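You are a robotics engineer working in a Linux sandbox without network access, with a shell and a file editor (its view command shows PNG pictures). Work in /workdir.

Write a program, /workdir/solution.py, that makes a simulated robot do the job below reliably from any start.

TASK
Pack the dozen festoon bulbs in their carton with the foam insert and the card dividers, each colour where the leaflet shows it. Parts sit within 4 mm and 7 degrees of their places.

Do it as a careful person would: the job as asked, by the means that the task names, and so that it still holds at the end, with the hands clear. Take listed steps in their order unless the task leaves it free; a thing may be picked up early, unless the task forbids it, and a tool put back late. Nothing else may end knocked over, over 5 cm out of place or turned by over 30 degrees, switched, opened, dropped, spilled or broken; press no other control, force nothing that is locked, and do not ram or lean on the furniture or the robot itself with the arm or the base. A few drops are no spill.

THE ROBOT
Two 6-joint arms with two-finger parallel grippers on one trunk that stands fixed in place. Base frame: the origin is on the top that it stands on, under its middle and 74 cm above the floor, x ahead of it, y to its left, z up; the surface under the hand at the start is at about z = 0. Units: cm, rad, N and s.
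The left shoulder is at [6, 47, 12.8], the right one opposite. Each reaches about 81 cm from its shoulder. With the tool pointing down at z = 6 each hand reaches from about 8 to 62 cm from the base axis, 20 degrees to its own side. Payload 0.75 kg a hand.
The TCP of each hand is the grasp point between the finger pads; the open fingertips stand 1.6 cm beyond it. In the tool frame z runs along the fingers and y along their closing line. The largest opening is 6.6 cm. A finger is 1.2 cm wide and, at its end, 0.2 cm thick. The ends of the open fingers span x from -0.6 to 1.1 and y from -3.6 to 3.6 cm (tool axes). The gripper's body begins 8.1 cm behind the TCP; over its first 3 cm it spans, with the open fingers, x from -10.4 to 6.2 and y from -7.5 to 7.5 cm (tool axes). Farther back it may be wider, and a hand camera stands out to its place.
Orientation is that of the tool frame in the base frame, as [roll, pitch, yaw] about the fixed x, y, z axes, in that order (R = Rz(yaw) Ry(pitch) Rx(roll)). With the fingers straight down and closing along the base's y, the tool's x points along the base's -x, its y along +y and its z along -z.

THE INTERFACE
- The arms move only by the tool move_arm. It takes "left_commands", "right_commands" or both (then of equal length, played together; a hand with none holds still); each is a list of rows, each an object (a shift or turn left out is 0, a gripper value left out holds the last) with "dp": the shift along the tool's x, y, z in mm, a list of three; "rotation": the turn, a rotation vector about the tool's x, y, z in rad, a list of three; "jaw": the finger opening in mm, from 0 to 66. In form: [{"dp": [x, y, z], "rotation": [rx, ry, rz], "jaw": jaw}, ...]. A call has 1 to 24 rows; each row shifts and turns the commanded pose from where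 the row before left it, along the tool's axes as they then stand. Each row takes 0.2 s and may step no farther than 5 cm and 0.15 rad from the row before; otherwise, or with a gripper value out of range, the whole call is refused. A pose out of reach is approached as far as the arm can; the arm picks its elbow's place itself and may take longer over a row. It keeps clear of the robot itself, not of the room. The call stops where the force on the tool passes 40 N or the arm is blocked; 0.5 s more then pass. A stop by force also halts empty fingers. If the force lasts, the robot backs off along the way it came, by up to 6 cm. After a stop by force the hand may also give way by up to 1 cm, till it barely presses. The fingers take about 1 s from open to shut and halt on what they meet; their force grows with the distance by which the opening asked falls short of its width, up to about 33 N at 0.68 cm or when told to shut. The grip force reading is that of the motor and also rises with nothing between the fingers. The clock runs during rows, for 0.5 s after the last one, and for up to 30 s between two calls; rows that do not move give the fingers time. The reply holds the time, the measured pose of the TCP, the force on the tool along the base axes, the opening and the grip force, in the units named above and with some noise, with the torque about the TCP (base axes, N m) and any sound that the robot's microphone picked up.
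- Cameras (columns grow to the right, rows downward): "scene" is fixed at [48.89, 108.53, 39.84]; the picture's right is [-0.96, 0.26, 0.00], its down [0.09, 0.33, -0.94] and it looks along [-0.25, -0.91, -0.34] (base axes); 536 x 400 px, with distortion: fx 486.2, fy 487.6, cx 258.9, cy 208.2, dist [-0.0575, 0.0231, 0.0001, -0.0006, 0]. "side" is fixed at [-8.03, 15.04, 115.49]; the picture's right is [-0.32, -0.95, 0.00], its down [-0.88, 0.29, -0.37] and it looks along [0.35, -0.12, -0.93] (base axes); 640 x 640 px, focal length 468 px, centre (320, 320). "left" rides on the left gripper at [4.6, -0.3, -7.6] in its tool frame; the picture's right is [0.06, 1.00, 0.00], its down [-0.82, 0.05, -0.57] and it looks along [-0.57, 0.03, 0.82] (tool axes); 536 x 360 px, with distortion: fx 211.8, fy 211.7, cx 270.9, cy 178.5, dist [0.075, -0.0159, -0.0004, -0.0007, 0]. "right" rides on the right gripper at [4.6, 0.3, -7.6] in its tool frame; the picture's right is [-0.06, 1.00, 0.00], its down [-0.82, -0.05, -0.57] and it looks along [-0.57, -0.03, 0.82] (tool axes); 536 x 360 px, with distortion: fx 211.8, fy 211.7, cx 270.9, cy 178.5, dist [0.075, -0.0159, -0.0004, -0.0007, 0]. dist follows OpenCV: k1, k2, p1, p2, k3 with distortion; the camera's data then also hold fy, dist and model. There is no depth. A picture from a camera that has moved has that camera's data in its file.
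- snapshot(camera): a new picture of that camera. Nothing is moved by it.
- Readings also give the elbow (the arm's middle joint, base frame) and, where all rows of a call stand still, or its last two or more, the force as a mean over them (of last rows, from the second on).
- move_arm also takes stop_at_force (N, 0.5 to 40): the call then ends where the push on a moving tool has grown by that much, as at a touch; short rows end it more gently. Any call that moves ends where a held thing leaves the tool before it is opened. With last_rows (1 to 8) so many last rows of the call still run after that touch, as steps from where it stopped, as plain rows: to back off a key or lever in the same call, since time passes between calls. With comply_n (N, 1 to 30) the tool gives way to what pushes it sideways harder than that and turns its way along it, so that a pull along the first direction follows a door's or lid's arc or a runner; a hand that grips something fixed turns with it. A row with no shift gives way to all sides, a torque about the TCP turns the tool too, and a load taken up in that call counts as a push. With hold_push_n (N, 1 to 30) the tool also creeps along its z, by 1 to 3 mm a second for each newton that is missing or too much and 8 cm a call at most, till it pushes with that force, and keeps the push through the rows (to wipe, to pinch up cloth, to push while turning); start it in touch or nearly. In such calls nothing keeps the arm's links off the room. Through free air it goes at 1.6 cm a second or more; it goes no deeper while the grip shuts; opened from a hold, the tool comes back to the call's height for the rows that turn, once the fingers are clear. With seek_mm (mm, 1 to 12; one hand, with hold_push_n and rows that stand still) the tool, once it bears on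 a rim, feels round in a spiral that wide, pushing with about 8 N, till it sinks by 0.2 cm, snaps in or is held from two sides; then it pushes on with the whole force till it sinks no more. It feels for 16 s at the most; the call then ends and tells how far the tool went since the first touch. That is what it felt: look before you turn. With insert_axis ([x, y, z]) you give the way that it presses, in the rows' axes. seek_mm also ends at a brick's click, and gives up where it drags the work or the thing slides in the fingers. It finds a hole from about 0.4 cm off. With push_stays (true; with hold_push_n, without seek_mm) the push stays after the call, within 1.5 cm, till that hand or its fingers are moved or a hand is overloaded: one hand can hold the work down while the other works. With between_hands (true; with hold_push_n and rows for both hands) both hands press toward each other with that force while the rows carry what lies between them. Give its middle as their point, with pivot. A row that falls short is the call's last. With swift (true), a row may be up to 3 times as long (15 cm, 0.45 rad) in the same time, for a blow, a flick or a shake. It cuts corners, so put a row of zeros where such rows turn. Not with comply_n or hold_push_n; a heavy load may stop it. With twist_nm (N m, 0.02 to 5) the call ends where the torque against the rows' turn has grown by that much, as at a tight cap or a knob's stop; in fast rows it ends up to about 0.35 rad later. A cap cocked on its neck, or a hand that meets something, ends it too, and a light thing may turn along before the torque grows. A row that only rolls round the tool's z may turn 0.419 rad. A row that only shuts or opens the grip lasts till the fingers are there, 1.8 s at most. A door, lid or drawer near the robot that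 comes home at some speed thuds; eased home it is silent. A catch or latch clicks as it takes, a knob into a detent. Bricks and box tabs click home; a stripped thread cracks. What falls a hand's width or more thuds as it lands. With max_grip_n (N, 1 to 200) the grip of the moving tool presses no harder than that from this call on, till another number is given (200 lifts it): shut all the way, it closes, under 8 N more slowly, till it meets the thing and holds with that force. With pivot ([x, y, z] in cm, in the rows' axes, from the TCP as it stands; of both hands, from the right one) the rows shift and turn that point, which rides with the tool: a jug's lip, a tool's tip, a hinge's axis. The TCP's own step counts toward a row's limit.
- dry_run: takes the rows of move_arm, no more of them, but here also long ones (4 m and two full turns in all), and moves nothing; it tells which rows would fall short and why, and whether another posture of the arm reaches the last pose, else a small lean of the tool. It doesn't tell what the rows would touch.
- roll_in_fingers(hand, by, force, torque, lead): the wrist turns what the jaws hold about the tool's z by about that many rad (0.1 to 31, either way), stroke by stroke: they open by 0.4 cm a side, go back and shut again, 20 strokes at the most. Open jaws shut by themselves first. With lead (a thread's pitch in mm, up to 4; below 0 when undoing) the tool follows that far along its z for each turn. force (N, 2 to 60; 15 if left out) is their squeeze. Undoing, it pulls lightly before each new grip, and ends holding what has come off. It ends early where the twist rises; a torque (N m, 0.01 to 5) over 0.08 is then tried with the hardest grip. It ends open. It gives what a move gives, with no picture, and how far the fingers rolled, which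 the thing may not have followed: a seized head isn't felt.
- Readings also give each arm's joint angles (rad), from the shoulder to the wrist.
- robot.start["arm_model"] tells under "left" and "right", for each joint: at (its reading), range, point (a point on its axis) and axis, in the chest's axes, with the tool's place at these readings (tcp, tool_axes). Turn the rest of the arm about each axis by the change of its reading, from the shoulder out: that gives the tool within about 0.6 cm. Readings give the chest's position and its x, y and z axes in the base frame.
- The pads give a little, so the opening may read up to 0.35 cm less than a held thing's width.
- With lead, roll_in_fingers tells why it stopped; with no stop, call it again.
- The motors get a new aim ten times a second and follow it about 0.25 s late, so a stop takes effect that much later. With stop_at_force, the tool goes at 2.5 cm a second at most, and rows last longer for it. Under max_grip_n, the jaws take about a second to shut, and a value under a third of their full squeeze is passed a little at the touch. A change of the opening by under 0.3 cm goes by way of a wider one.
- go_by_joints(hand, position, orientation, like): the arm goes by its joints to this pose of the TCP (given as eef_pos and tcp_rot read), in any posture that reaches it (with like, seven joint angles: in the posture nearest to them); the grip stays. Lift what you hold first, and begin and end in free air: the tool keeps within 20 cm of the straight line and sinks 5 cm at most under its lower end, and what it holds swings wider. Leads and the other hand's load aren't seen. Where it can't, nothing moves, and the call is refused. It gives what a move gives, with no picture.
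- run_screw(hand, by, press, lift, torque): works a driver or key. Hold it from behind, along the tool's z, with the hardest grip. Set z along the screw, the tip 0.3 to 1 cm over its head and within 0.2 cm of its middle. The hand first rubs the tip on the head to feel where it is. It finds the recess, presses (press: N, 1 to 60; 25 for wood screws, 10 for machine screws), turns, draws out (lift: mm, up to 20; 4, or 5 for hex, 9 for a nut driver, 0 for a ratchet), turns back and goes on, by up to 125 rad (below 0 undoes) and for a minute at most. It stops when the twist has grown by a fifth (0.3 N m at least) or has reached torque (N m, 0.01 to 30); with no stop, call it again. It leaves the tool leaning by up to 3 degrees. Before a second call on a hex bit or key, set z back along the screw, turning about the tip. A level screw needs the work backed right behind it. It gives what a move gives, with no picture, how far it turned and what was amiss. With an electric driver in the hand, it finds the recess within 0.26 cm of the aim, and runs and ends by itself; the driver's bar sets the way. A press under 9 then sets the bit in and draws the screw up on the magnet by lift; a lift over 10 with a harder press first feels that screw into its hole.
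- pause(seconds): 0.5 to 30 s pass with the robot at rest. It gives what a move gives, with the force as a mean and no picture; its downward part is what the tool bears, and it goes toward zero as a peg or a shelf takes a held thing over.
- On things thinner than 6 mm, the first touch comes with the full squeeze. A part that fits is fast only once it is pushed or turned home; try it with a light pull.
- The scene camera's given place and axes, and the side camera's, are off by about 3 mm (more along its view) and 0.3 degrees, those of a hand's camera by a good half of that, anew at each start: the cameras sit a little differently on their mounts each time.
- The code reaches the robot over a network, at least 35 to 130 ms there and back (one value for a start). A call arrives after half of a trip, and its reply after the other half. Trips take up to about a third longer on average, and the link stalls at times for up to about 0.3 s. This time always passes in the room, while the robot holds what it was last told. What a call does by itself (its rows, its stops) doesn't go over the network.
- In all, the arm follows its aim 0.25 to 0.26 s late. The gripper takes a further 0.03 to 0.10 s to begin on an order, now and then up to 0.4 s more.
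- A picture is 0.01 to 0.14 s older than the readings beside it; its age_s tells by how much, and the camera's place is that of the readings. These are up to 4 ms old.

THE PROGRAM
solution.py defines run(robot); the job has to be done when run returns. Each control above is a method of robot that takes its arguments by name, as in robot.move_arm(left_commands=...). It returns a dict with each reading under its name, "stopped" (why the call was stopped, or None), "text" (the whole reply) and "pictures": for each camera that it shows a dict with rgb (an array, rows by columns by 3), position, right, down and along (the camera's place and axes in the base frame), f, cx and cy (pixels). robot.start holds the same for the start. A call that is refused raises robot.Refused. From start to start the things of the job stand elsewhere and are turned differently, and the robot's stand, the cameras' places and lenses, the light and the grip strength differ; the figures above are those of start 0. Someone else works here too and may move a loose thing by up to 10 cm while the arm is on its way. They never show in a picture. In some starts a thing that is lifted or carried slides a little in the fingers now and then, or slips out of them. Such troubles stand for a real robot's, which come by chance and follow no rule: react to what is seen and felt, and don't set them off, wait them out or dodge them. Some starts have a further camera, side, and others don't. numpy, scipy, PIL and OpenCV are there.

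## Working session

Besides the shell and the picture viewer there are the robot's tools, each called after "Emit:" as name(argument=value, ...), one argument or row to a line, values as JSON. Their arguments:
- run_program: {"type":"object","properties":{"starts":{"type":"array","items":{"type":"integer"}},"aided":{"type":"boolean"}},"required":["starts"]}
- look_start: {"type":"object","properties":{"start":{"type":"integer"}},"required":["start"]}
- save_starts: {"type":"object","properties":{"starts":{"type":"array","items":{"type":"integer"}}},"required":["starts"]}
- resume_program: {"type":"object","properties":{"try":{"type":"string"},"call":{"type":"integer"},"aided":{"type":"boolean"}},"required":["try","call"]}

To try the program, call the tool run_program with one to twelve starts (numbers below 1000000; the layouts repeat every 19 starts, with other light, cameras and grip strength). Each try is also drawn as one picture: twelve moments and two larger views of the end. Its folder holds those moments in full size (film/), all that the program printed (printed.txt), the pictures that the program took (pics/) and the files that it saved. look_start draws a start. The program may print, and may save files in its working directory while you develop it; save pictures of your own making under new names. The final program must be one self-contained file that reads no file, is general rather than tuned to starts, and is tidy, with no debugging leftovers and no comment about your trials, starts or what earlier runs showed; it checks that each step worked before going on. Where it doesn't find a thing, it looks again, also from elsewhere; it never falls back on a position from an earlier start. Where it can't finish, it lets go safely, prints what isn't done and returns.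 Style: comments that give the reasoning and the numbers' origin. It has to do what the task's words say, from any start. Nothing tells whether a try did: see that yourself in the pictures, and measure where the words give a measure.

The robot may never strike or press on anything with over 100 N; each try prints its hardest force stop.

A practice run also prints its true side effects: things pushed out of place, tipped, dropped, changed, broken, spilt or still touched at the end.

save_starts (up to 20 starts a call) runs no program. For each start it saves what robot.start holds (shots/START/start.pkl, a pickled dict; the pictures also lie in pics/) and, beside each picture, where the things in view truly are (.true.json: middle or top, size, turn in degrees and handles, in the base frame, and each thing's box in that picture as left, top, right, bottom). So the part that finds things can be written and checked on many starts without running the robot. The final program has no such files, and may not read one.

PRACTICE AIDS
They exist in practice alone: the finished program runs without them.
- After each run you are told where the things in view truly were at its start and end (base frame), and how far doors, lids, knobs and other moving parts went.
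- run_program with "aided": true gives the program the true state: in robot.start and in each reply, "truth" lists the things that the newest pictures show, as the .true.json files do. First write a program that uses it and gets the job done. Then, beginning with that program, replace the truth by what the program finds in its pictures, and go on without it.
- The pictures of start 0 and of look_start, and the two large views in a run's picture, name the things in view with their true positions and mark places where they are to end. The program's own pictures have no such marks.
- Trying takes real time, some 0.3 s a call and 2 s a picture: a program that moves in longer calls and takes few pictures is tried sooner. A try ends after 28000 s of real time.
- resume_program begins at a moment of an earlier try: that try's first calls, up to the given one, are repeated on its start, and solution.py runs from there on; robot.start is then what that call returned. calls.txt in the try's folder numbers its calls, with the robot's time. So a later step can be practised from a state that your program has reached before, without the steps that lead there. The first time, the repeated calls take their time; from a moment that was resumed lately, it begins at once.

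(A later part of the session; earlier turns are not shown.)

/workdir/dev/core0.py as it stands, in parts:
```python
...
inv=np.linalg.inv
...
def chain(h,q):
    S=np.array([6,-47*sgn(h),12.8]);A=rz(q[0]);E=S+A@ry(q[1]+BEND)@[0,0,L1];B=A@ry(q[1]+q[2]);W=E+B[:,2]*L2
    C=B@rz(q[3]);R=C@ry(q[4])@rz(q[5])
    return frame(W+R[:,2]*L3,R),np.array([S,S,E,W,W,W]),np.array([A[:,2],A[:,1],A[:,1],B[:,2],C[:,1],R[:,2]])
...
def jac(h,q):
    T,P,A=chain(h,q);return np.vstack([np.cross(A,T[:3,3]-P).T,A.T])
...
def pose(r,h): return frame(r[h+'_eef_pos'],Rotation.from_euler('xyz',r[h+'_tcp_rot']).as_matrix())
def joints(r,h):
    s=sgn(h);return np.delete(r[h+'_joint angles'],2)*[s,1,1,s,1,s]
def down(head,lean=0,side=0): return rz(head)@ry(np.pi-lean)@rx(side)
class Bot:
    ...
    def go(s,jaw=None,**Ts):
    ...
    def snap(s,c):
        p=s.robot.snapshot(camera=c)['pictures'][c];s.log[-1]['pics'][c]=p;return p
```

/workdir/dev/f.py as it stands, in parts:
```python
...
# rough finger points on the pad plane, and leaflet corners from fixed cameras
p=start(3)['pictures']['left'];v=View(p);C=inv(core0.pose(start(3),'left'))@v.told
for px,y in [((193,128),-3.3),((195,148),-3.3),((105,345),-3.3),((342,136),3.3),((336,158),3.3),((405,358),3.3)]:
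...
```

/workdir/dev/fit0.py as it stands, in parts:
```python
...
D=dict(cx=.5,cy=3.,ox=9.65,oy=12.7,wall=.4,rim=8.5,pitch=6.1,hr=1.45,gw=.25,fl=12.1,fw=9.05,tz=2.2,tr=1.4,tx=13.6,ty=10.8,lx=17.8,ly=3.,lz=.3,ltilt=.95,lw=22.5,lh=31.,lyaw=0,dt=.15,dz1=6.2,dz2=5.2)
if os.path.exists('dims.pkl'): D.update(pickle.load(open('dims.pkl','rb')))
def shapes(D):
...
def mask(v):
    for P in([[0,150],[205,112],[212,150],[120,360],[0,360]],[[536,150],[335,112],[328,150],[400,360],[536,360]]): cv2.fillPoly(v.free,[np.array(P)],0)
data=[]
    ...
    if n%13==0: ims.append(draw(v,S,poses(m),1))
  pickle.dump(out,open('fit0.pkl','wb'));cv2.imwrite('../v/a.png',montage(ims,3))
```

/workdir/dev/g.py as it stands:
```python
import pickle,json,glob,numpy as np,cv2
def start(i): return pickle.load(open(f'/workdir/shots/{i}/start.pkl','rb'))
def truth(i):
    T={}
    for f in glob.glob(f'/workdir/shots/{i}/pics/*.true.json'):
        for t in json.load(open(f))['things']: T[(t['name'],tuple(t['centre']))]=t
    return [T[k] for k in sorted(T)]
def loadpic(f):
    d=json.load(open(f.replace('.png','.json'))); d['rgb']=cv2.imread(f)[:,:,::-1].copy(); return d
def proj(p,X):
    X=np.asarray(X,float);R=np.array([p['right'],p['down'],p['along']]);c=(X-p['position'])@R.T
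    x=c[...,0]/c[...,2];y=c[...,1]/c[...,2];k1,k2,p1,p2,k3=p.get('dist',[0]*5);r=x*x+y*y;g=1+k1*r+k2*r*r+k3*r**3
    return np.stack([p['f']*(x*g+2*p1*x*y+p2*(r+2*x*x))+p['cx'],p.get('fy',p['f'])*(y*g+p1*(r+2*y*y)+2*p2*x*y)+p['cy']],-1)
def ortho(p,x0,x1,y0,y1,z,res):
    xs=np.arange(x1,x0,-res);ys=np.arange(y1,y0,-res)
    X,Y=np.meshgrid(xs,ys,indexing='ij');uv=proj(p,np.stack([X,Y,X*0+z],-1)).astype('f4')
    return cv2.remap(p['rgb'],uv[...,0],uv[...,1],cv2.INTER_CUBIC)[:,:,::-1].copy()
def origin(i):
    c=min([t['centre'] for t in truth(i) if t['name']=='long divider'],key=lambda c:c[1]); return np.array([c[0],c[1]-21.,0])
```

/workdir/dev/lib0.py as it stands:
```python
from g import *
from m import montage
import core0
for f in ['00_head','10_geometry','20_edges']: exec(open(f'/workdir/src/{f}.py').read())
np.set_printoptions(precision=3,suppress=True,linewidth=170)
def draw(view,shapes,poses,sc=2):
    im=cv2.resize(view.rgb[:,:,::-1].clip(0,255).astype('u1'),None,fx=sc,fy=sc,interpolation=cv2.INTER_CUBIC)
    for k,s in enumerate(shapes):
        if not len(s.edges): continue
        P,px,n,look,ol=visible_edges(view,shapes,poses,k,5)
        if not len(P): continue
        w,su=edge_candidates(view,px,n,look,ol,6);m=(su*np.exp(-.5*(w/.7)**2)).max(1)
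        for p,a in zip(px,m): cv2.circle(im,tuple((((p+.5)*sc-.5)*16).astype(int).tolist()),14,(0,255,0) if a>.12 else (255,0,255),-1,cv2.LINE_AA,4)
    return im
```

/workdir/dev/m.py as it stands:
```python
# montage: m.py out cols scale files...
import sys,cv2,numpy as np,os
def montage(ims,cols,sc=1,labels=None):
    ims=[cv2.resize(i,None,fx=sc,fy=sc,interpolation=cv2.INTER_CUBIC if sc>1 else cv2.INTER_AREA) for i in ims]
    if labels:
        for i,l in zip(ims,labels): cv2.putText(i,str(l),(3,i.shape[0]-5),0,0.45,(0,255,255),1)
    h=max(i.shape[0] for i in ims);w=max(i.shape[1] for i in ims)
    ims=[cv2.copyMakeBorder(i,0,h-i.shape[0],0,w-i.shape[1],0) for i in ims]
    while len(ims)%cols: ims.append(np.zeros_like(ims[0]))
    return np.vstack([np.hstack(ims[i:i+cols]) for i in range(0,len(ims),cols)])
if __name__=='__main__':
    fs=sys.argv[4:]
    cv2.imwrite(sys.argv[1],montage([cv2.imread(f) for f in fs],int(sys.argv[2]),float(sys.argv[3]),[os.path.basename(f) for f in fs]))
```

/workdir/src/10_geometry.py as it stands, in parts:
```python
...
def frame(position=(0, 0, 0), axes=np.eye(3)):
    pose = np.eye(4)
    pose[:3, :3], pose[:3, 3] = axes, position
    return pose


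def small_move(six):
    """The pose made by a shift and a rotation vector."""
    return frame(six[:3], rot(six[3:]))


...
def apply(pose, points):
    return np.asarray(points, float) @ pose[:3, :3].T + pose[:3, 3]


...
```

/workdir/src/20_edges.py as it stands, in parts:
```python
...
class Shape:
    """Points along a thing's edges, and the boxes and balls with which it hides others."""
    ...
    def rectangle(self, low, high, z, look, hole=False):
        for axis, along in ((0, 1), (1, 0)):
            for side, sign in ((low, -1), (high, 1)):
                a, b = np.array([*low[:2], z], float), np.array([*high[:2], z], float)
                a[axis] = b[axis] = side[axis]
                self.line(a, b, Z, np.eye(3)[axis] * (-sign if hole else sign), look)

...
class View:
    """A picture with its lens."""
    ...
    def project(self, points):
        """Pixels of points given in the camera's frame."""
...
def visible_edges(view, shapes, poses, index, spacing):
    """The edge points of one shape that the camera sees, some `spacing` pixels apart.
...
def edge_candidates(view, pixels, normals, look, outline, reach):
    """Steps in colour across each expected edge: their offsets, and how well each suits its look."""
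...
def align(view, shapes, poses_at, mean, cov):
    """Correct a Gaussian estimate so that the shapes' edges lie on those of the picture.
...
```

View /workdir/v/a.png

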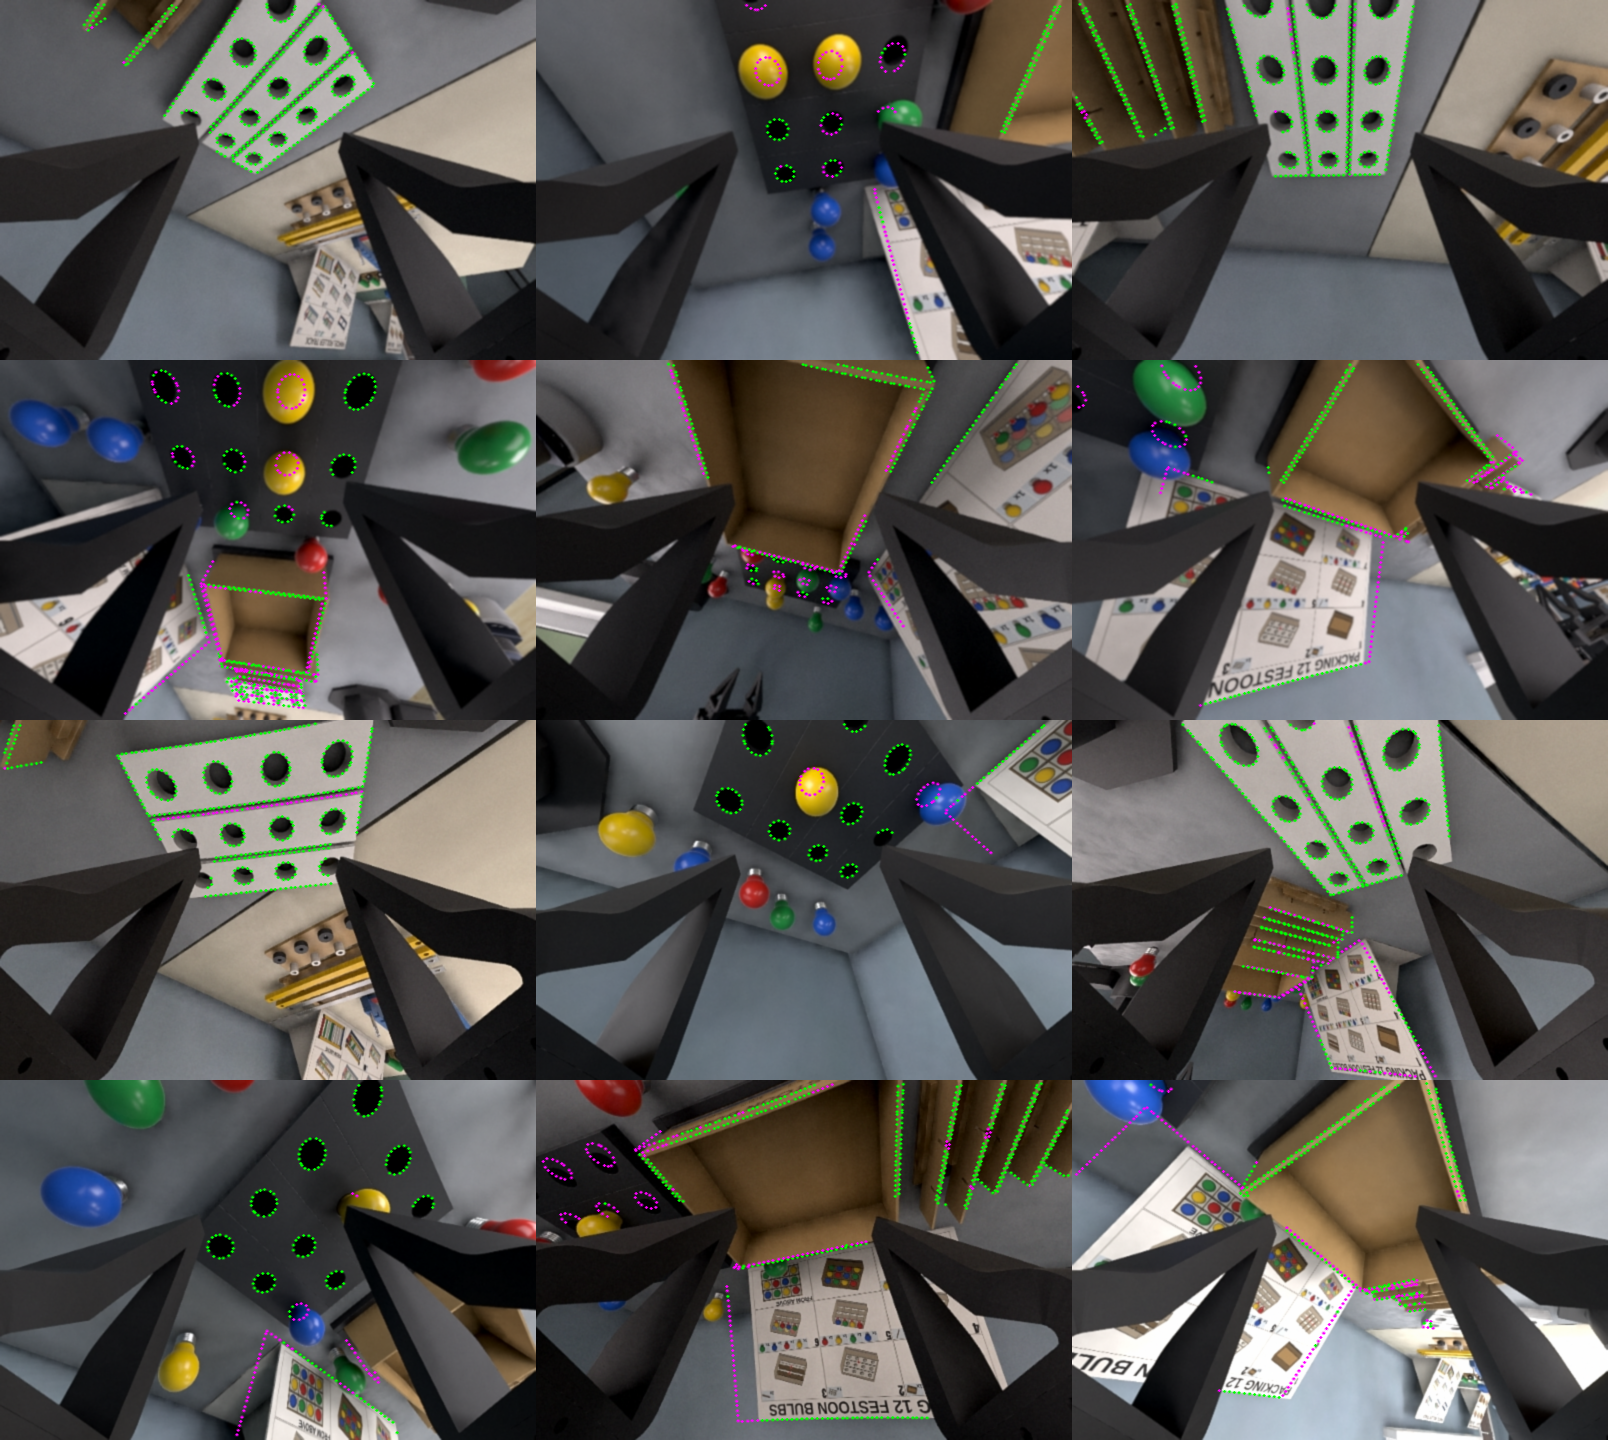

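```bash
cd /workdir/dev; cat > fit1.py <<'E'
from fit0 import *
for st in range(38):
    fo=[t for t in truth(st) if 'foam' in t['name']][0];W=[frame(origin(st)),frame([*fo['centre'][:2],0],rot(Z*np.radians(fo['yaw'])))]
    s=start(st)
    for h in('side','scene'): data.append(dict(st=st,h=h,p=s['pictures'][h],W=W))
if not os.path.exists('dims.pkl'): D.update(lw=21,ly=4.7,lh=29.7,ltilt=1.0,lx=18)
K=[k for k in D if k not in('tx','ty')]
for it,wd in enumerate(eval(sys.argv[1])):
  S=shapes(D);dS=[]
  for k in K:
    for e in(1e-5,-1e-5):
        S2=shapes({**D,k:D[k]+e})
        if all(len(a.edges)==len(b.edges) for a,b in zip(S,S2)): break
    else: S2=S
    dS.append([(b.edges[:,:3]-a.edges[:,:3])/e for a,b in zip(S,S2)])
  idx=[{p.tobytes():i for i,p in enumerate(s.edges[:,:3].copy())} for s in S]
  H=np.eye(len(K))*10;g=np.zeros(len(K));tot=0;out=[]
  for n,d in enumerate(data):
    v=View(d['p']);hand=d['h'] in('left','right')
    if hand: mask(v)
    piv=frame([0,-.5,8.9]) if hand else frame()
    def poses(x):
        C=inv(v.told@piv@small_move(x[:6])@inv(piv));return [C@d['W'][0],C@d['W'][1]@small_move([x[6],x[7],0,0,0,x[8]])]
    sd=np.r_[[.5 if hand else .3]*3,[.05 if hand else .004]*3,.03,.03,.005]
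    m,c,t=align(v,S,poses,np.zeros(9),np.diag(sd**2));tot=tot+t;out.append((m,c,t))
    Js=[];R=[];Wt=[]
    for k in range(2):
        P,px,nr,look,ol=visible_edges(v,S,poses(m),k,5)
        if not len(P): continue
        w,su=edge_candidates(v,px,nr,look,ol,10);ww=su*np.exp(-.5*(w/wd)**2);ww/=ww.sum(1,keepdims=True)+.15
        ii=[idx[k][p.tobytes()] for p in P.copy()];T=poses(m)[k]
        J=[((v.project(apply(poses(m+1e-4*e)[k],P))-px)*nr).sum(1)*1e4 for e in np.eye(9)]+[((v.project(apply(T,P+1e-4*ds[k][ii]))-px)*nr).sum(1)*1e4 for ds in dS]
        Js.append(np.array(J).T);Wt.append(ww.sum(1));R.append((ww*w).sum(1))
    if not Js: continue
    J=np.vstack(Js);w=np.concatenate(Wt);r=np.concatenate(R)
    A=J.T@(J*w[:,None]);b=J.T@r;A[:9,:9]+=np.diag(sd**-2.);b[:9]-=m/sd**2
    G=A[9:,:9]@inv(A[:9,:9]);H+=A[9:,9:]-G@A[:9,9:];g+=b[9:]-G@b[:9]
  for k,x in zip(K,np.linalg.solve(H,g)): D[k]+=1.5*x
  print(tot.ravel(),' '.join('%s=%.3f'%(k,D[k]) for k in K),flush=True)
  pickle.dump(D,open('dims.pkl','wb'));pickle.dump(out,open('fit0.pkl','wb'))
E
export OMP_NUM_THREADS=1; time python3 fit1.py "[3,3,2,2,1.5,1.5,1,1,1,.8]"
```

```text
[39832. 73561. 39597. 43152.] cx=-0.054 cy=3.051 ox=9.527 oy=12.610 wall=0.386 rim=8.824 pitch=6.118 hr=1.334 gw=0.300 fl=12.185 fw=9.125 tz=3.018 tr=1.351 lx=18.140 ly=4.855 lz=0.739 ltilt=1.019 lw=20.715 lh=29.503 lyaw=0.003 dt=0.228 dz1=6.278 dz2=5.286
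[43303. 73342. 38276. 41875.] cx=-0.087 cy=3.028 ox=9.549 oy=12.621 wall=0.409 rim=8.771 pitch=6.116 hr=1.374 gw=0.286 fl=12.172 fw=9.114 tz=3.005 tr=1.368 lx=18.266 ly=4.945 lz=0.598 ltilt=1.034 lw=20.463 lh=29.764 lyaw=0.006 dt=0.229 dz1=6.201 dz2=5.228
[44438. 73308. 39028. 42327.] cx=-0.042 cy=3.006 ox=9.588 oy=12.625 wall=0.392 rim=8.662 pitch=6.116 hr=1.387 gw=0.301 fl=12.143 fw=9.086 tz=2.925 tr=1.361 lx=18.396 ly=5.066 lz=0.370 ltilt=1.049 lw=20.363 lh=30.140 lyaw=0.007 dt=0.215 dz1=6.161 dz2=5.189
[44803. 73335. 39091. 42433.] cx=-0.041 cy=3.010 ox=9.583 oy=12.629 wall=0.390 rim=8.673 pitch=6.113 hr=1.382 gw=0.296 fl=12.147 fw=9.092 tz=2.939 tr=1.364 lx=18.413 ly=5.136 lz=0.282 ltilt=1.051 lw=20.300 lh=30.242 lyaw=0.007 dt=0.216 dz1=6.173 dz2=5.199
[44836. 73353. 39040. 42404.] cx=-0.025 cy=2.995 ox=9.598 oy=12.630 wall=0.387 rim=8.628 pitch=6.111 hr=1.390 gw=0.308 fl=12.132 fw=9.080 tz=2.899 tr=1.362 lx=18.420 ly=5.149 lz=0.266 ltilt=1.050 lw=20.276 lh=30.268 lyaw=0.006 dt=0.212 dz1=6.171 dz2=5.192
[44826. 73336. 39042. 42473.] cx=-0.031 cy=3.002 ox=9.598 oy=12.633 wall=0.388 rim=8.635 pitch=6.111 hr=1.387 gw=0.304 fl=12.135 fw=9.083 tz=2.903 tr=1.363 lx=18.419 ly=5.151 lz=0.285 ltilt=1.049 lw=20.256 lh=30.259 lyaw=0.005 dt=0.212 dz1=6.175 dz2=5.195
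[44730. 73350. 39008. 42452.] cx=-0.020 cy=2.991 ox=9.595 oy=12.633 wall=0.387 rim=8.613 pitch=6.105 hr=1.390 gw=0.326 fl=12.118 fw=9.072 tz=2.872 tr=1.364 lx=18.449 ly=5.112 lz=0.294 ltilt=1.049 lw=20.235 lh=30.263 lyaw=0.004 dt=0.215 dz1=6.171 dz2=5.191
[44708. 73327. 38921. 42448.] cx=-0.020 cy=2.995 ox=9.591 oy=12.633 wall=0.386 rim=8.612 pitch=6.106 hr=1.389 gw=0.322 fl=12.122 fw=9.075 tz=2.874 tr=1.363 lx=18.480 ly=5.084 lz=0.313 ltilt=1.049 lw=20.204 lh=30.254 lyaw=0.004 dt=0.215 dz1=6.174 dz2=5.191
[44746. 73303. 38929. 42442.] cx=-0.022 cy=2.994 ox=9.589 oy=12.632 wall=0.384 rim=8.607 pitch=6.106 hr=1.389 gw=0.323 fl=12.121 fw=9.074 tz=2.864 tr=1.363 lx=18.505 ly=5.048 lz=0.338 ltilt=1.048 lw=20.164 lh=30.234 lyaw=0.004 dt=0.215 dz1=6.171 dz2=5.189
[44909. 73302. 38915. 42442.] cx=-0.022 cy=2.990 ox=9.590 oy=12.634 wall=0.385 rim=8.613 pitch=6.104 hr=1.389 gw=0.336 fl=12.117 fw=9.071 tz=2.863 tr=1.363 lx=18.514 ly=5.011 lz=0.398 ltilt=1.047 lw=20.125 lh=30.200 lyaw=0.004 dt=0.217 dz1=6.176 dz2=5.192
real	4m47.513s
user	4m41.602s
sys	0m5.755s
```

```bash
cd /workdir/dev; cat > fit2.py <<'E'
from fit0 import *
D.update(cx=0,cy=3,ox=9.58,oy=12.63,wall=.35,rim=8.6,pitch=6.1,fl=12.1,fw=9.05,tz=2.85,dt=.17,dz1=6.2,dz2=5.2,lx=500)
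S=shapes(D);l=Shape();l.rectangle([0,-20],[30,20],0,BRIGHT);S.append(l)
LT=frame([18.6,5,.4],rot(-Y*1.047))
out=[]
for n,d in enumerate(data):
    v=View(d['p']);hand=d['h'] in('left','right')
    if not hand: continue
    mask(v)
    def poses(x):
        C=inv(v.told@frame([0,-.5,8.9])@small_move(x[:6])@frame([0,.5,-8.9]));return [C@d['W'][0],C@d['W'][1]@small_move([x[6],x[7],0,0,0,x[8]]),C@d['W'][0]@frame([18.6+x[9],5+x[10],.4],rot(Z*x[11])@LT[:3,:3])]
    sd=np.r_[[.5]*3,[.05]*3,.03,.03,.003,.5,1,.03]
    m,c,t=align(v,S,poses,np.zeros(12),np.diag(sd**2))
    out.append(dict(st=d['st'],h=d['h'],r=d['r'],told=v.told,true=d['W'][0]@inv(poses(m)[0]),cov=c[:6,:6],t=t,m=m))
    if t[2,0]>120: print(d['st'],m[9:],t.ravel())
pickle.dump(out,open('fit2.pkl','wb'))
for st in range(24):
    v=View(start(st)['pictures']['side']);W=frame(origin(st))
    def poses(x):
        C=inv(v.told@small_move(x[:6]));return [C@W,C@W@frame([18.6+x[6],5+x[7],.4],rot(Z*x[8])@LT[:3,:3])]
    m,c,t=align(v,[S[0],S[2]],poses,np.zeros(9),np.diag(np.r_[[.3]*3,[.004]*3,1,2,.05]**2));print(st,m[6:],t.ravel(),m[:6])
E
export OMP_NUM_THREADS=1; python3 fit2.py
```

```text
0 [-0.124 -3.052 -0.002] [263. 398.  76. 106.] [ 0.069 -0.281  0.357  0.003  0.005  0.003]
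1 [-0.785 -4.47   0.018] [255. 491. 101. 134.] [0.112 0.158 0.325 0.004 0.002 0.001]
2 [ 0.885 -3.744  0.002] [216. 422.  87. 114.] [-0.063  0.034 -0.024  0.     0.     0.003]
3 [ 0.227  0.713 -0.011] [152. 337.  65.  90.] [-0.006  0.029  0.248  0.001  0.    -0.003]
4 [-1.276 -0.393 -0.041] [266. 427.  93. 108.] [ 0.229 -0.28   0.224  0.    -0.     0.   ]
5 [-0.229 -0.555  0.049] [169. 403.  82. 108.] [ 0.045  0.12   0.036 -0.001  0.    -0.001]
6 [-3.66   1.928  0.025] [361. 506. 110. 139.] [-0.155  0.083  0.077  0.002 -0.002  0.001]
7 [ 0.027 -3.586 -0.016] [298. 449.  70. 113.] [ 0.062 -0.285  0.245 -0.003  0.002  0.002]
8 [-1.014 -0.954 -0.064] [218. 447.  57. 112.] [ 0.131 -0.038  0.021  0.001 -0.001 -0.001]
9 [ 0.272 -3.168  0.026] [179. 416.  89. 115.] [-0.088  0.182 -0.208 -0.001 -0.003 -0.   ]
10 [-0.018 -0.151  0.003] [262. 462. 104. 127.] [ 0.405 -0.251  0.153 -0.001 -0.004  0.   ]
11 [-1.256 -2.249  0.085] [219. 407.  52. 109.] [ 0.101  0.017  0.36   0.001 -0.001 -0.   ]
12 [-1.911 -1.875  0.02 ] [209. 353.  46.  85.] [ 0.073  0.022  0.102  0.003  0.001 -0.001]
13 [-1.034  1.604  0.094] [205. 422.  86. 115.] [-0.006  0.173  0.124 -0.002 -0.     0.003]
14 [ 0.453 -1.987  0.003] [172. 330.  65.  91.] [-0.021 -0.13  -0.002  0.003 -0.001 -0.002]
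15 [-0.128 -0.991 -0.002] [320. 482.  88. 130.] [ 0.012  0.011 -0.232  0.002 -0.    -0.001]
16 [ 0.115  4.299 -0.019] [256. 442.  61. 107.] [ 0.154  0.033 -0.071  0.001 -0.001  0.   ]
17 [-0.585 -3.507 -0.003] [211. 430.  81. 117.] [-0.025 -0.059 -0.063  0.003  0.    -0.001]
18 [-1.86   2.549  0.133] [331. 470. 103. 121.] [ 0.189 -0.177  0.006 -0.001 -0.005 -0.   ]
19 [-0.062 -3.105 -0.001] [219. 406.  73. 108.] [-0.144 -0.141  0.17  -0.     0.     0.003]
20 [-0.866 -4.355  0.019] [207. 444.  82. 118.] [-0.042  0.046 -0.039  0.003  0.     0.001]
21 [ 0.724 -1.611  0.004] [242. 401.  89. 108.] [ 0.351  0.074 -0.086 -0.002 -0.004  0.001]
22 [ 0.189  0.776 -0.014] [157. 433.  95. 120.] [ 0.033  0.146  0.418 -0.     0.     0.003]
23 [-1.079  1.657 -0.039] [276. 456.  93. 121.] [-0.098  0.341  0.171  0.002 -0.001 -0.003]
```

```bash
cd /workdir/dev; cat > fit3.py <<'E'
from lib0 import *
from core0 import chain,jac,ik,pose,joints
out=pickle.load(open('fit2.pkl','rb'))
def grav(h,q):
    T,P,A=chain(h,q);ms=[(0.8,(P[0]+P[2])/2,2),(0.8,(P[2]+P[3])/2,3),(1.,P[3]+T[:3,2]*9,6)]
    return np.array([sum(m*np.cross(c-P[j],-Z)@A[j]*.098 for m,c,n in ms if j<n) for j in range(6)])
for st in(1,10):
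  log=pickle.load(open(f'../runs/005_start{st}/log.pkl','rb'))
  for h in('left','right'):
    prev={log[i]['r']['clock']:joints(log[i-1]['r'],h) for i in range(len(log))}
    ds=[d for d in out if d['st']==st and d['h']==h and d['t'][:2,0].sum()>.72*d['t'][:2,1].sum() and d['t'][:2,0].sum()>90]
    for name in ['off','off+grav','off+grav+bl','off+grav+bl+sg','off+grav+bl+sg+scale','off+grav+bl+sg+base']:
        Js=[];Rs=[];Ws=[]
        for d in ds:
            T=pose(d['r'],h);q=joints(d['r'],h);piv=d['told']@frame([0,-.5,8.9]);Rt=piv[:3,:3].T
            J=jac(h,q);J=np.vstack([Rt@J[:3],Rt@J[3:]]);g=grav(h,q)
            cols=[np.eye(6)*[.2,.2,.2,.004,.004,.004],J*.04]
            if 'grav' in name: cols.append((J*g)[:,1:5]*.03)
            if 'bl' in name: cols.append(J*np.sign(q-prev[d['r']['clock']])*.01)
            if 'sg' in name: cols.append((J*np.tanh(g/.05))[:,3:5]*.01)
            if 'scale' in name: cols.append(J*(q-[0,0,1.3,0,1.6,0])*.02)
            if 'base' in name: cols.append(np.block([[Rt*.5,Rt@np.cross(np.eye(3),T[:3,3]).T*.01],[np.zeros((3,3)),Rt*.01]]))
            Js.append(np.hstack(cols));Rs.append(d['m'][:6]);Ws.append(inv(d['cov']*2+np.diag([.05]*3+[.002]*3)**2))
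        w=np.ones(len(Js))
        for it in range(6):
            x=np.linalg.solve(sum(a*J.T@W@J for a,J,W in zip(w,Js,Ws))+np.eye(Js[0].shape[1]),sum(a*J.T@W@r for a,J,W,r in zip(w,Js,Ws,Rs)))
            E=np.array([r-J@x for J,r in zip(Js,Rs)]);chi=np.array([e@W@e for e,W in zip(E,Ws)]);w=1/(1+chi/np.median(chi)/3)
        print(st,h,len(ds),name,'chi %.1f'%np.median(chi),(np.median(abs(E),0)*1.48*np.r_[[10]*3,[57.3]*3]).round(2))
        if name=='off+grav+bl+sg': print('    mount',x[:6].round(1),'off',(x[6:12]*40).round(),'grav',(x[12:16]*30).round(1),'bl',(x[16:22]*10).round(1),'sg',(x[22:]*10).round(1))
E
python3 fit3.py
```

```text
1 left 29 off chi 3.6 [1.23 0.54 0.43 0.16 0.13 0.11]
1 left 29 off+grav chi 2.5 [0.99 0.45 0.31 0.18 0.15 0.1 ]
1 left 29 off+grav+bl chi 2.2 [0.93 0.51 0.32 0.13 0.16 0.11]
1 left 29 off+grav+bl+sg chi 2.0 [0.9  0.48 0.33 0.15 0.15 0.12]
    mount [ 0.1  0.   0.3 -0.7  0.9  0.6] off [ -4. -17.   7.  12. -26. -18.] grav [ 1.3  1.8 13.8  1.7] bl [ 0.9 -0.3 -0.1  0.2 -0.2  0.5] sg [-0.4 -0.5]
1 left 29 off+grav+bl+sg+scale chi 1.6 [0.65 0.56 0.26 0.17 0.14 0.11]
1 left 29 off+grav+bl+sg+base chi 0.6 [0.43 0.44 0.18 0.08 0.11 0.06]
1 right 3 off chi 2.3 [2.07 1.05 0.66 0.16 0.38 0.27]
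1 right 3 off+grav chi 0.7 [0.72 0.42 0.34 0.08 0.18 0.07]
1 right 3 off+grav+bl chi 0.8 [0.7  0.67 0.44 0.2  0.15 0.06]
1 right 3 off+grav+bl+sg chi 0.8 [0.64 0.67 0.57 0.19 0.16 0.05]
    mount [ 0.4  0.1  0.7  0.  -0.   0.1] off [-13. -21.   6.  42. -33.  27.] grav [ 0.6  4.8  1.7 -1.4] bl [-0.8  3.1  0.7  4.   0.9  1.7] sg [ 2.7 -1.9]
1 right 3 off+grav+bl+sg+scale chi 0.6 [0.47 0.62 0.56 0.2  0.15 0.08]
1 right 3 off+grav+bl+sg+base chi 0.2 [0.41 0.19 0.24 0.09 0.07 0.08]
10 left 32 off chi 1.8 [0.71 0.86 0.56 0.23 0.13 0.13]
10 left 32 off+grav chi 2.1 [0.59 0.86 0.56 0.22 0.14 0.15]
10 left 32 off+grav+bl chi 2.0 [0.57 0.85 0.5  0.21 0.14 0.14]
10 left 32 off+grav+bl+sg chi 2.1 [0.56 0.86 0.57 0.2  0.15 0.14]
    mount [ 0.6 -0.6 -0.7 -0.1 -0.4 -0.1] off [ 16.   3.  -1. -38.   4.  45.] grav [-0.2 -0.5 -3.6  0.4] bl [-0.   0.2 -0.2  0.2 -0.1  0.2] sg [0.5 0.8]
10 left 32 off+grav+bl+sg+scale chi 2.5 [0.74 1.   0.72 0.24 0.16 0.13]
10 left 32 off+grav+bl+sg+base chi 1.0 [0.56 0.73 0.49 0.07 0.14 0.05]
10 right 26 off chi 20.7 [1.06 2.78 1.5  0.54 0.32 0.29]
10 right 26 off+grav chi 9.3 [1.64 2.63 1.11 0.44 0.42 0.31]
10 right 26 off+grav+bl chi 9.8 [1.47 2.35 1.15 0.49 0.42 0.28]
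10 right 26 off+grav+bl+sg chi 8.8 [1.42 2.35 1.17 0.5  0.42 0.28]
    mount [ 0.1  0.2  2.   1.  -1.4 -0.9] off [ -6.  36. -32. -13.  44.  40.] grav [ -2.3   0.6 -13.9  -6.6] bl [ 0.5  0.9  1.4  0.8  0.7 -0.4] sg [-1.7  0.1]
10 right 26 off+grav+bl+sg+scale chi 6.0 [1.23 1.68 1.09 0.4  0.31 0.29]
10 right 26 off+grav+bl+sg+base chi 0.9 [0.58 0.89 0.35 0.24 0.11 0.08]
```

```bash
cd /workdir
cat dev/core0.py - > solution.py <<'E'
def run(robot):
    b=Bot(robot)
    def look(cam,tgt):
        d=np.array(tgt,float)-cam;R=down(np.arctan2(d[1],d[0]),np.arccos(-d[2]/np.linalg.norm(d))-.42)
        return frame(cam-R@[4.6,0,-7.6],R)
    b.go(left=frame([36,46,12],down(0)),right=frame([12,-30,12],down(1.2)))
    b.snap('right')
    b.go(right=frame([8,-32,9],down(1.57,.1)));b.snap('right')
    b.go(right=frame([14,-30,20],down(1.2)))
    b.go(right=frame([43,-8,18],down(0,.3)))
    for j in(66,45,25,3,66):
        b.go(jaw=j,**b.cmd);b.go(**b.cmd);b.go(**b.cmd);b.snap('left');b.snap('right')
    b.go(right=look([28,-19,26],[28,6,24]))
    for hd in(0,-1.571):
        b.go(left=frame([28,8,18],down(hd)));b.snap('right');b.snap('left')
    b.go(left=frame([28,30,18],down(0)))
    b.go(right=look([14,-34,17],[13.1,-19.7,3]));b.snap('right')
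    pickle.dump(b.log,open('log.pkl','wb'))
E
```

```text
(no output)
```

Emit:
run_program(
  starts=[13],
  aided=true,
)

```text
start 13: the program ran to its end; ended at 47 s after 41 calls; force stops 0; side effects: none; picture: runs/007_start13/film.png
truly, at the start (base frame, cm): foam insert middle [42.7, 47.8, 1.3], turned 103.0 degrees; long divider middle [36.0, 19.6, 3.5], turned 0.0 degrees; long divider middle [36.0, 16.0, 3.5], turned 0.0 degrees; short divider middle [36.0, 30.4, 3.0], turned 0.0 degrees; short divider middle [36.0, 26.8, 3.0], turned 0.0 degrees; short divider middle [36.0, 23.2, 3.0], turned 0.0 degrees; red festoon bulb middle [61.6, -40.9, 3.9], turned -135.0 degrees; yellow festoon bulb middle [44.9, -45.1, 3.9], turned -27.0 degrees; green festoon bulb middle [13.1, -19.7, 3.9], turned -39.0 degrees; blue festoon bulb middle [36.3, -51.1, 3.9], turned 87.0 degrees; green festoon bulb middle [27.1, -51.9, 3.9], turned 3.0 degrees; blue festoon bulb middle [53.2, -35.6, 3.9], turned 88.0 degrees; red festoon bulb middle [36.2, -20.0, 3.9], turned 142.0 degrees; yellow festoon bulb middle [34.1, -32.0, 4.3], turned 59.0 degrees; yellow festoon bulb middle [59.7, -31.1, 3.9], turned 81.0 degrees; red festoon bulb middle [7.9, -32.2, 1.9], turned 31.0 degrees
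truly, at the end (base frame, cm): foam insert middle [42.7, 47.8, 1.3], turned 103.0 degrees; long divider middle [36.0, 19.6, 3.5], turned 0.0 degrees; long divider middle [36.0, 16.0, 3.5], turned 0.0 degrees; short divider middle [36.0, 30.4, 3.0], turned 0.0 degrees; short divider middle [36.0, 26.8, 3.0], turned 0.0 degrees; short divider middle [36.0, 23.2, 3.0], turned 0.0 degrees; red festoon bulb middle [61.6, -40.9, 3.9], turned -135.0 degrees; yellow festoon bulb middle [44.9, -45.1, 3.9], turned -27.0 degrees; green festoon bulb middle [13.1, -19.7, 3.9], turned -39.0 degrees; blue festoon bulb middle [36.3, -51.1, 3.9], turned 87.0 degrees; green festoon bulb middle [27.1, -51.9, 3.9], turned 3.0 degrees; blue festoon bulb middle [53.2, -35.6, 3.9], turned 88.0 degrees; red festoon bulb middle [36.2, -20.0, 3.9], turned 142.0 degrees; yellow festoon bulb middle [34.1, -32.0, 4.3], turned 59.0 degrees; yellow festoon bulb middle [59.7, -31.1, 3.9], turned 81.0 degrees; red festoon bulb middle [7.9, -32.2, 1.9], turned 31.0 degrees
clock: 4.7
left_eef_pos: [36.05, 45.87, 12.12]
left_tcp_rot: [-3.128, 0.002, 3.141]
left_ft_force: [-1.0, -0.7, -0.4]
left_ft_torque: [0.03, -0.07, -0.03]
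left_gripper_width: 6.6
left_gripper_force: 0.2
left_joint angles: [0.028, -0.124, 0.0, 2.079, 0.014, 1.185, 0.023]
left_elbow: [8.2, 46.93, 43.29]
right_eef_pos: [11.32, -30.57, 11.0]
right_tcp_rot: [-3.133, 0.006, -1.862]
right_ft_force: [0.2, -1.9, -2.7]
right_ft_torque: [0.15, -0.03, 0.07]
right_gripper_width: 6.6
right_gripper_force: 0.0
right_joint angles: [1.267, -0.564, 0.0, 2.487, -0.009, 1.213, -0.009]
right_elbow: [2.7, -57.5, 41.31]
right joints allow a turn about the tool's z of: [2.967, -2.967]
the right upper arm leant on something, up to 65 N
chest position: [0.02, -0.02, 12.81]
chest axes: [[1.0, 0.0, 0.0], [0.0, 1.0, 0.0], [0.0, 0.0, 1.0]]
hardest press of base, trunk or arm so far: 64 N
stops so far: 1
stopped in row 3 (right hand): the arm was blocked (upper arm on something outside); the commanded pose is now the measured one
```

```bash
cd /workdir; ls runs/007_start13/pics/*.png | xargs -n1 basename | tr '\n' ' '; python3 dev/m.py v/a.png 2 1.6 $(ls runs/007_start13/pics/*right.png | sed -n '3p;5p;7p;9p;10p;11p')
```

```text
000_left.png 000_right.png 000_scene.png 000_side.png 002_right.png 004_right.png 012_left.png 013_right.png 017_left.png 018_right.png 023_left.png 024_right.png 029_left.png 030_right.png 034_left.png 035_right.png 039_right.png 040_left.png 043_right.png 044_left.png 048_right.png 
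```

View /workdir/v/a.png

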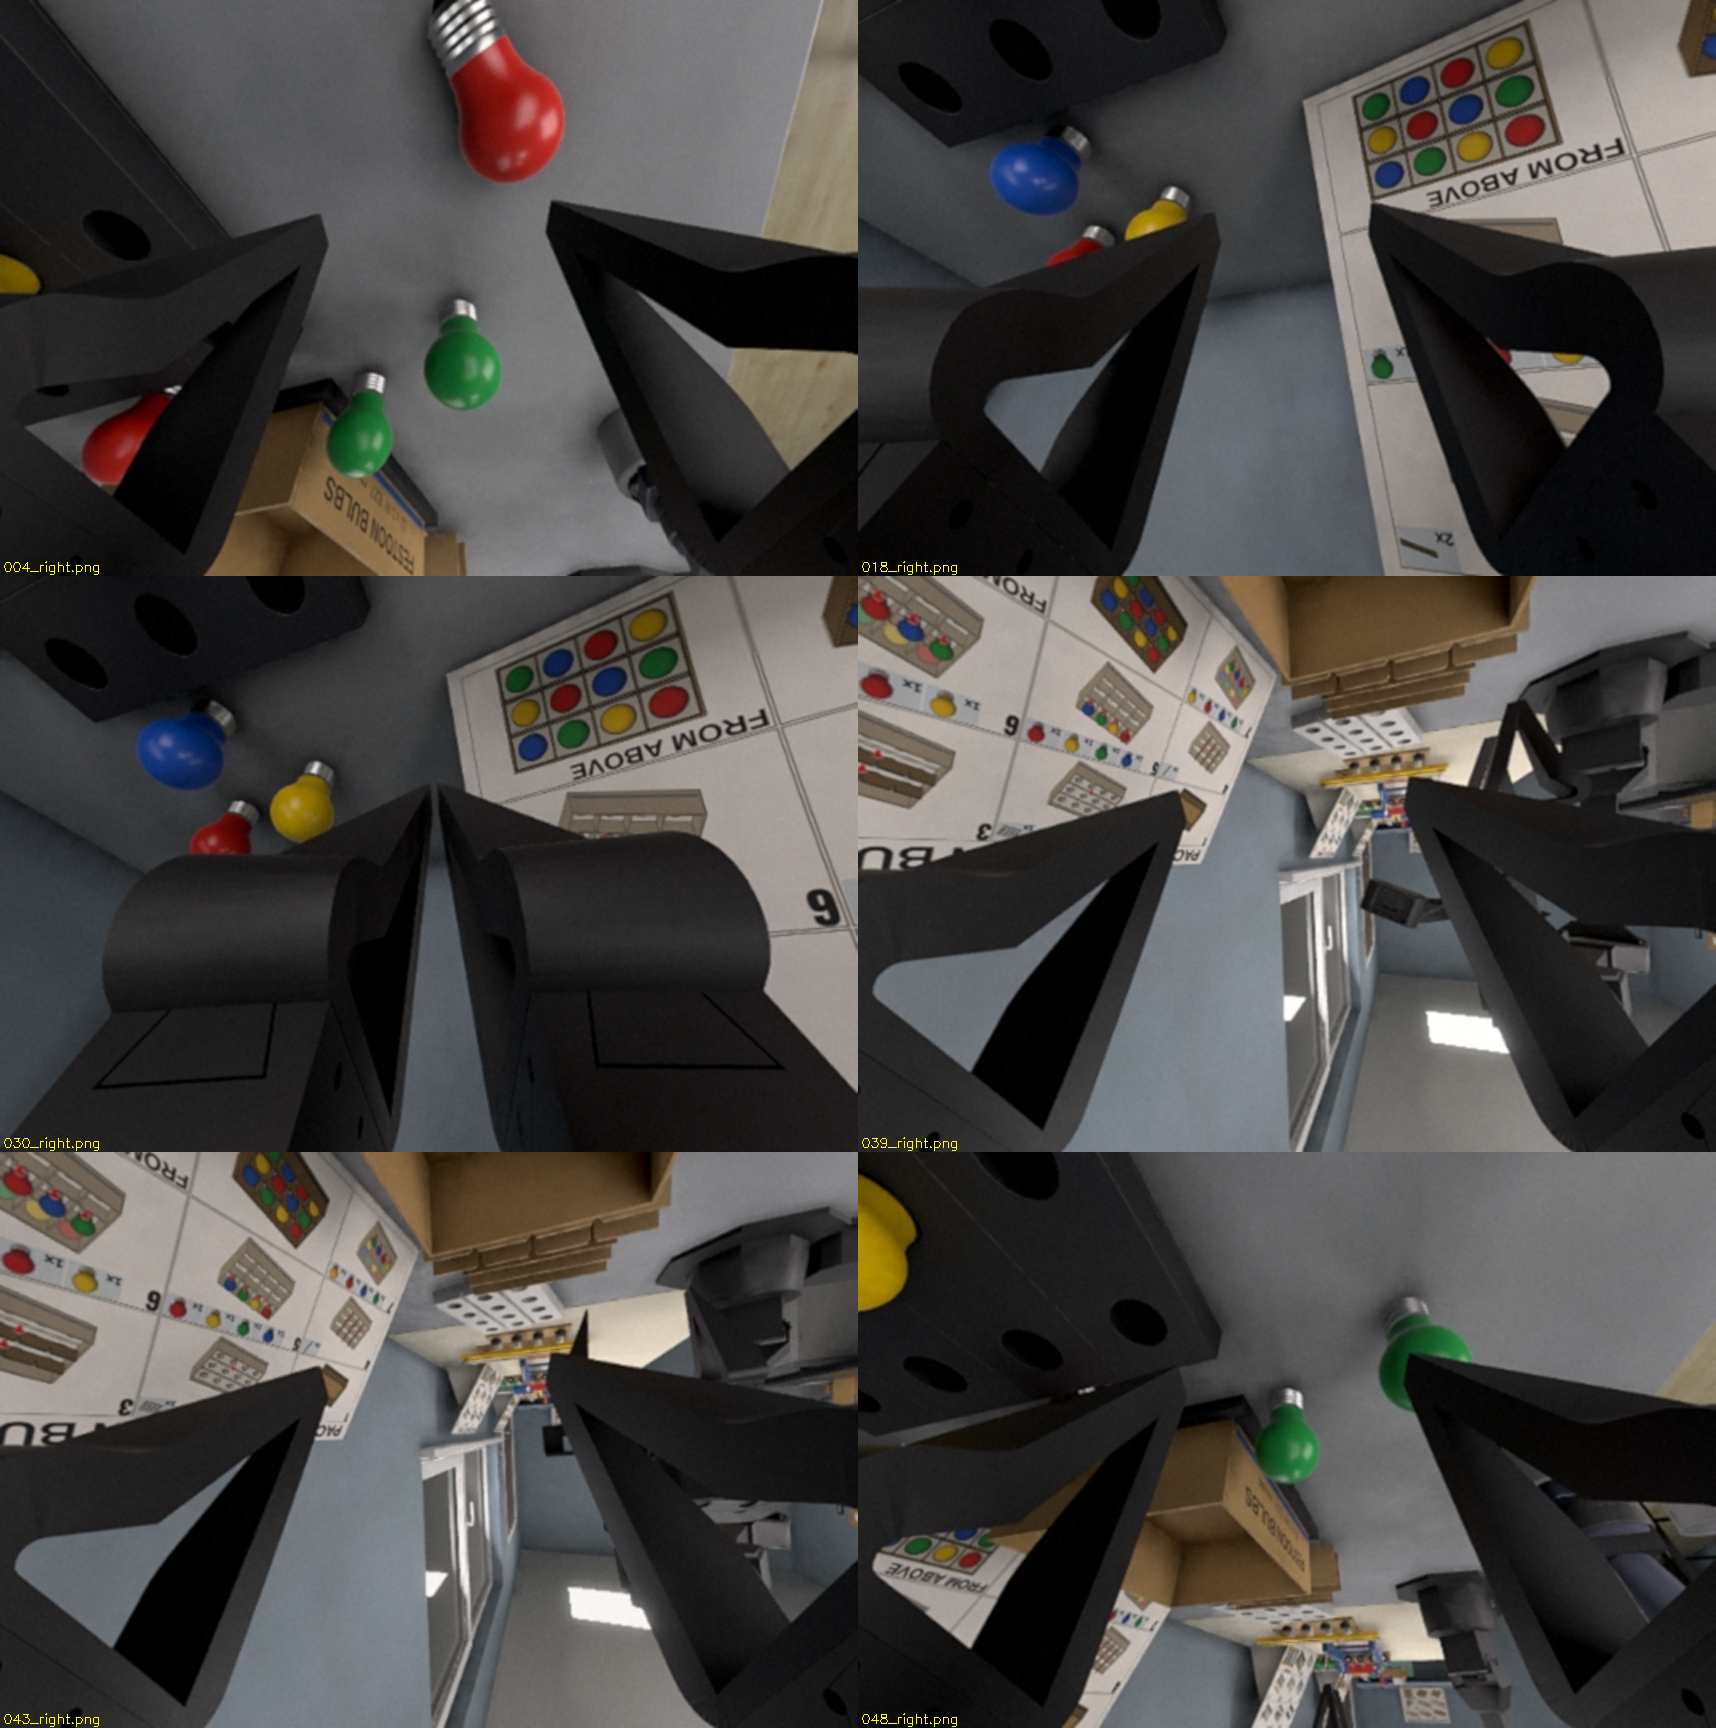

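```bash
cd /workdir
cat dev/core0.py - > solution.py <<'E'
def run(robot):
    b=Bot(robot)
    b.go(left=frame([38,45,22],down(0)))
    for hd in(0,1.571):
        b.go(left=frame([38,72,17],down(hd)));b.snap('scene')
    b.go(left=frame([39,88,27],down(1.571)));b.snap('scene')
    b.go(left=frame([39,88,27],down(0)));b.snap('scene')
    pickle.dump(b.log,open('log.pkl','wb'))
E
sed -i 's/39,88,27/38,84,25/g' solution.py
cat > dev/c.py <<'E'
from g import *
from m import montage
ims=[]
for i in range(38):
    o=origin(i);p=start(i)['pictures']['side']
    ims.append(ortho(p,o[0]-55,o[0]+55,o[1]-75,o[1]+85,0,0.2))
im=np.percentile(ims,60,axis=0).astype('u1'); im=cv2.convertScaleAbs(im,alpha=1.5)
for k in range(0,800,50): cv2.putText(im,'|'+str(85-k//5),(k,10),0,.35,(0,0,255))
for k in range(0,550,50): cv2.putText(im,'_'+str(55-k//5),(0,k),0,.35,(0,0,255))
ims=[]
for i in range(38): ims.append(ortho(start(i)['pictures']['side'],-25,30,-70,-25,1,0.1))
im2=cv2.convertScaleAbs(np.percentile(ims,70,axis=0).astype('u1'),alpha=2)
cv2.imwrite('../v/b.png',np.hstack([im,im2]))
E
cd dev; python3 c.py
```

```text
(no output)
```

Emit:
run_program(
  starts=[13],
  aided=true,
)

```text
start 13: the program ran to its end; ended at 16 s after 9 calls; force stops 0; side effects: none; picture: runs/008_start13/film.png
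truly, at the start (base frame, cm): foam insert middle [42.7, 47.8, 1.3], turned 103.0 degrees; long divider middle [36.0, 19.6, 3.5], turned 0.0 degrees; long divider middle [36.0, 16.0, 3.5], turned 0.0 degrees; short divider middle [36.0, 30.4, 3.0], turned 0.0 degrees; short divider middle [36.0, 26.8, 3.0], turned 0.0 degrees; short divider middle [36.0, 23.2, 3.0], turned 0.0 degrees; red festoon bulb middle [61.6, -40.9, 3.9], turned -135.0 degrees; yellow festoon bulb middle [44.9, -45.1, 3.9], turned -27.0 degrees; green festoon bulb middle [13.1, -19.7, 3.9], turned -39.0 degrees; blue festoon bulb middle [36.3, -51.1, 3.9], turned 87.0 degrees; green festoon bulb middle [27.1, -51.9, 3.9], turned 3.0 degrees; blue festoon bulb middle [53.2, -35.6, 3.9], turned 88.0 degrees; red festoon bulb middle [36.2, -20.0, 3.9], turned 142.0 degrees; yellow festoon bulb middle [34.1, -32.0, 4.3], turned 59.0 degrees; yellow festoon bulb middle [59.7, -31.1, 3.9], turned 81.0 degrees; red festoon bulb middle [7.9, -32.2, 1.9], turned 31.0 degrees
truly, at the end (base frame, cm): foam insert middle [42.7, 47.8, 1.3], turned 103.0 degrees; long divider middle [36.0, 19.6, 3.5], turned 0.0 degrees; long divider middle [36.0, 16.0, 3.5], turned 0.0 degrees; short divider middle [36.0, 30.4, 3.0], turned 0.0 degrees; short divider middle [36.0, 26.8, 3.0], turned 0.0 degrees; short divider middle [36.0, 23.2, 3.0], turned 0.0 degrees; red festoon bulb middle [61.6, -40.9, 3.9], turned -135.0 degrees; yellow festoon bulb middle [44.9, -45.1, 3.9], turned -27.0 degrees; green festoon bulb middle [13.1, -19.7, 3.9], turned -39.0 degrees; blue festoon bulb middle [36.3, -51.1, 3.9], turned 87.0 degrees; green festoon bulb middle [27.1, -51.9, 3.9], turned 3.0 degrees; blue festoon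 bulb middle [53.2, -35.6, 3.9], turned 88.0 degrees; red festoon bulb middle [36.2, -20.0, 3.9], turned 142.0 degrees; yellow festoon bulb middle [34.1, -32.0, 4.3], turned 59.0 degrees; yellow festoon bulb middle [59.7, -31.1, 3.9], turned 81.0 degrees; red festoon bulb middle [7.9, -32.2, 1.9], turned 31.0 degrees
```

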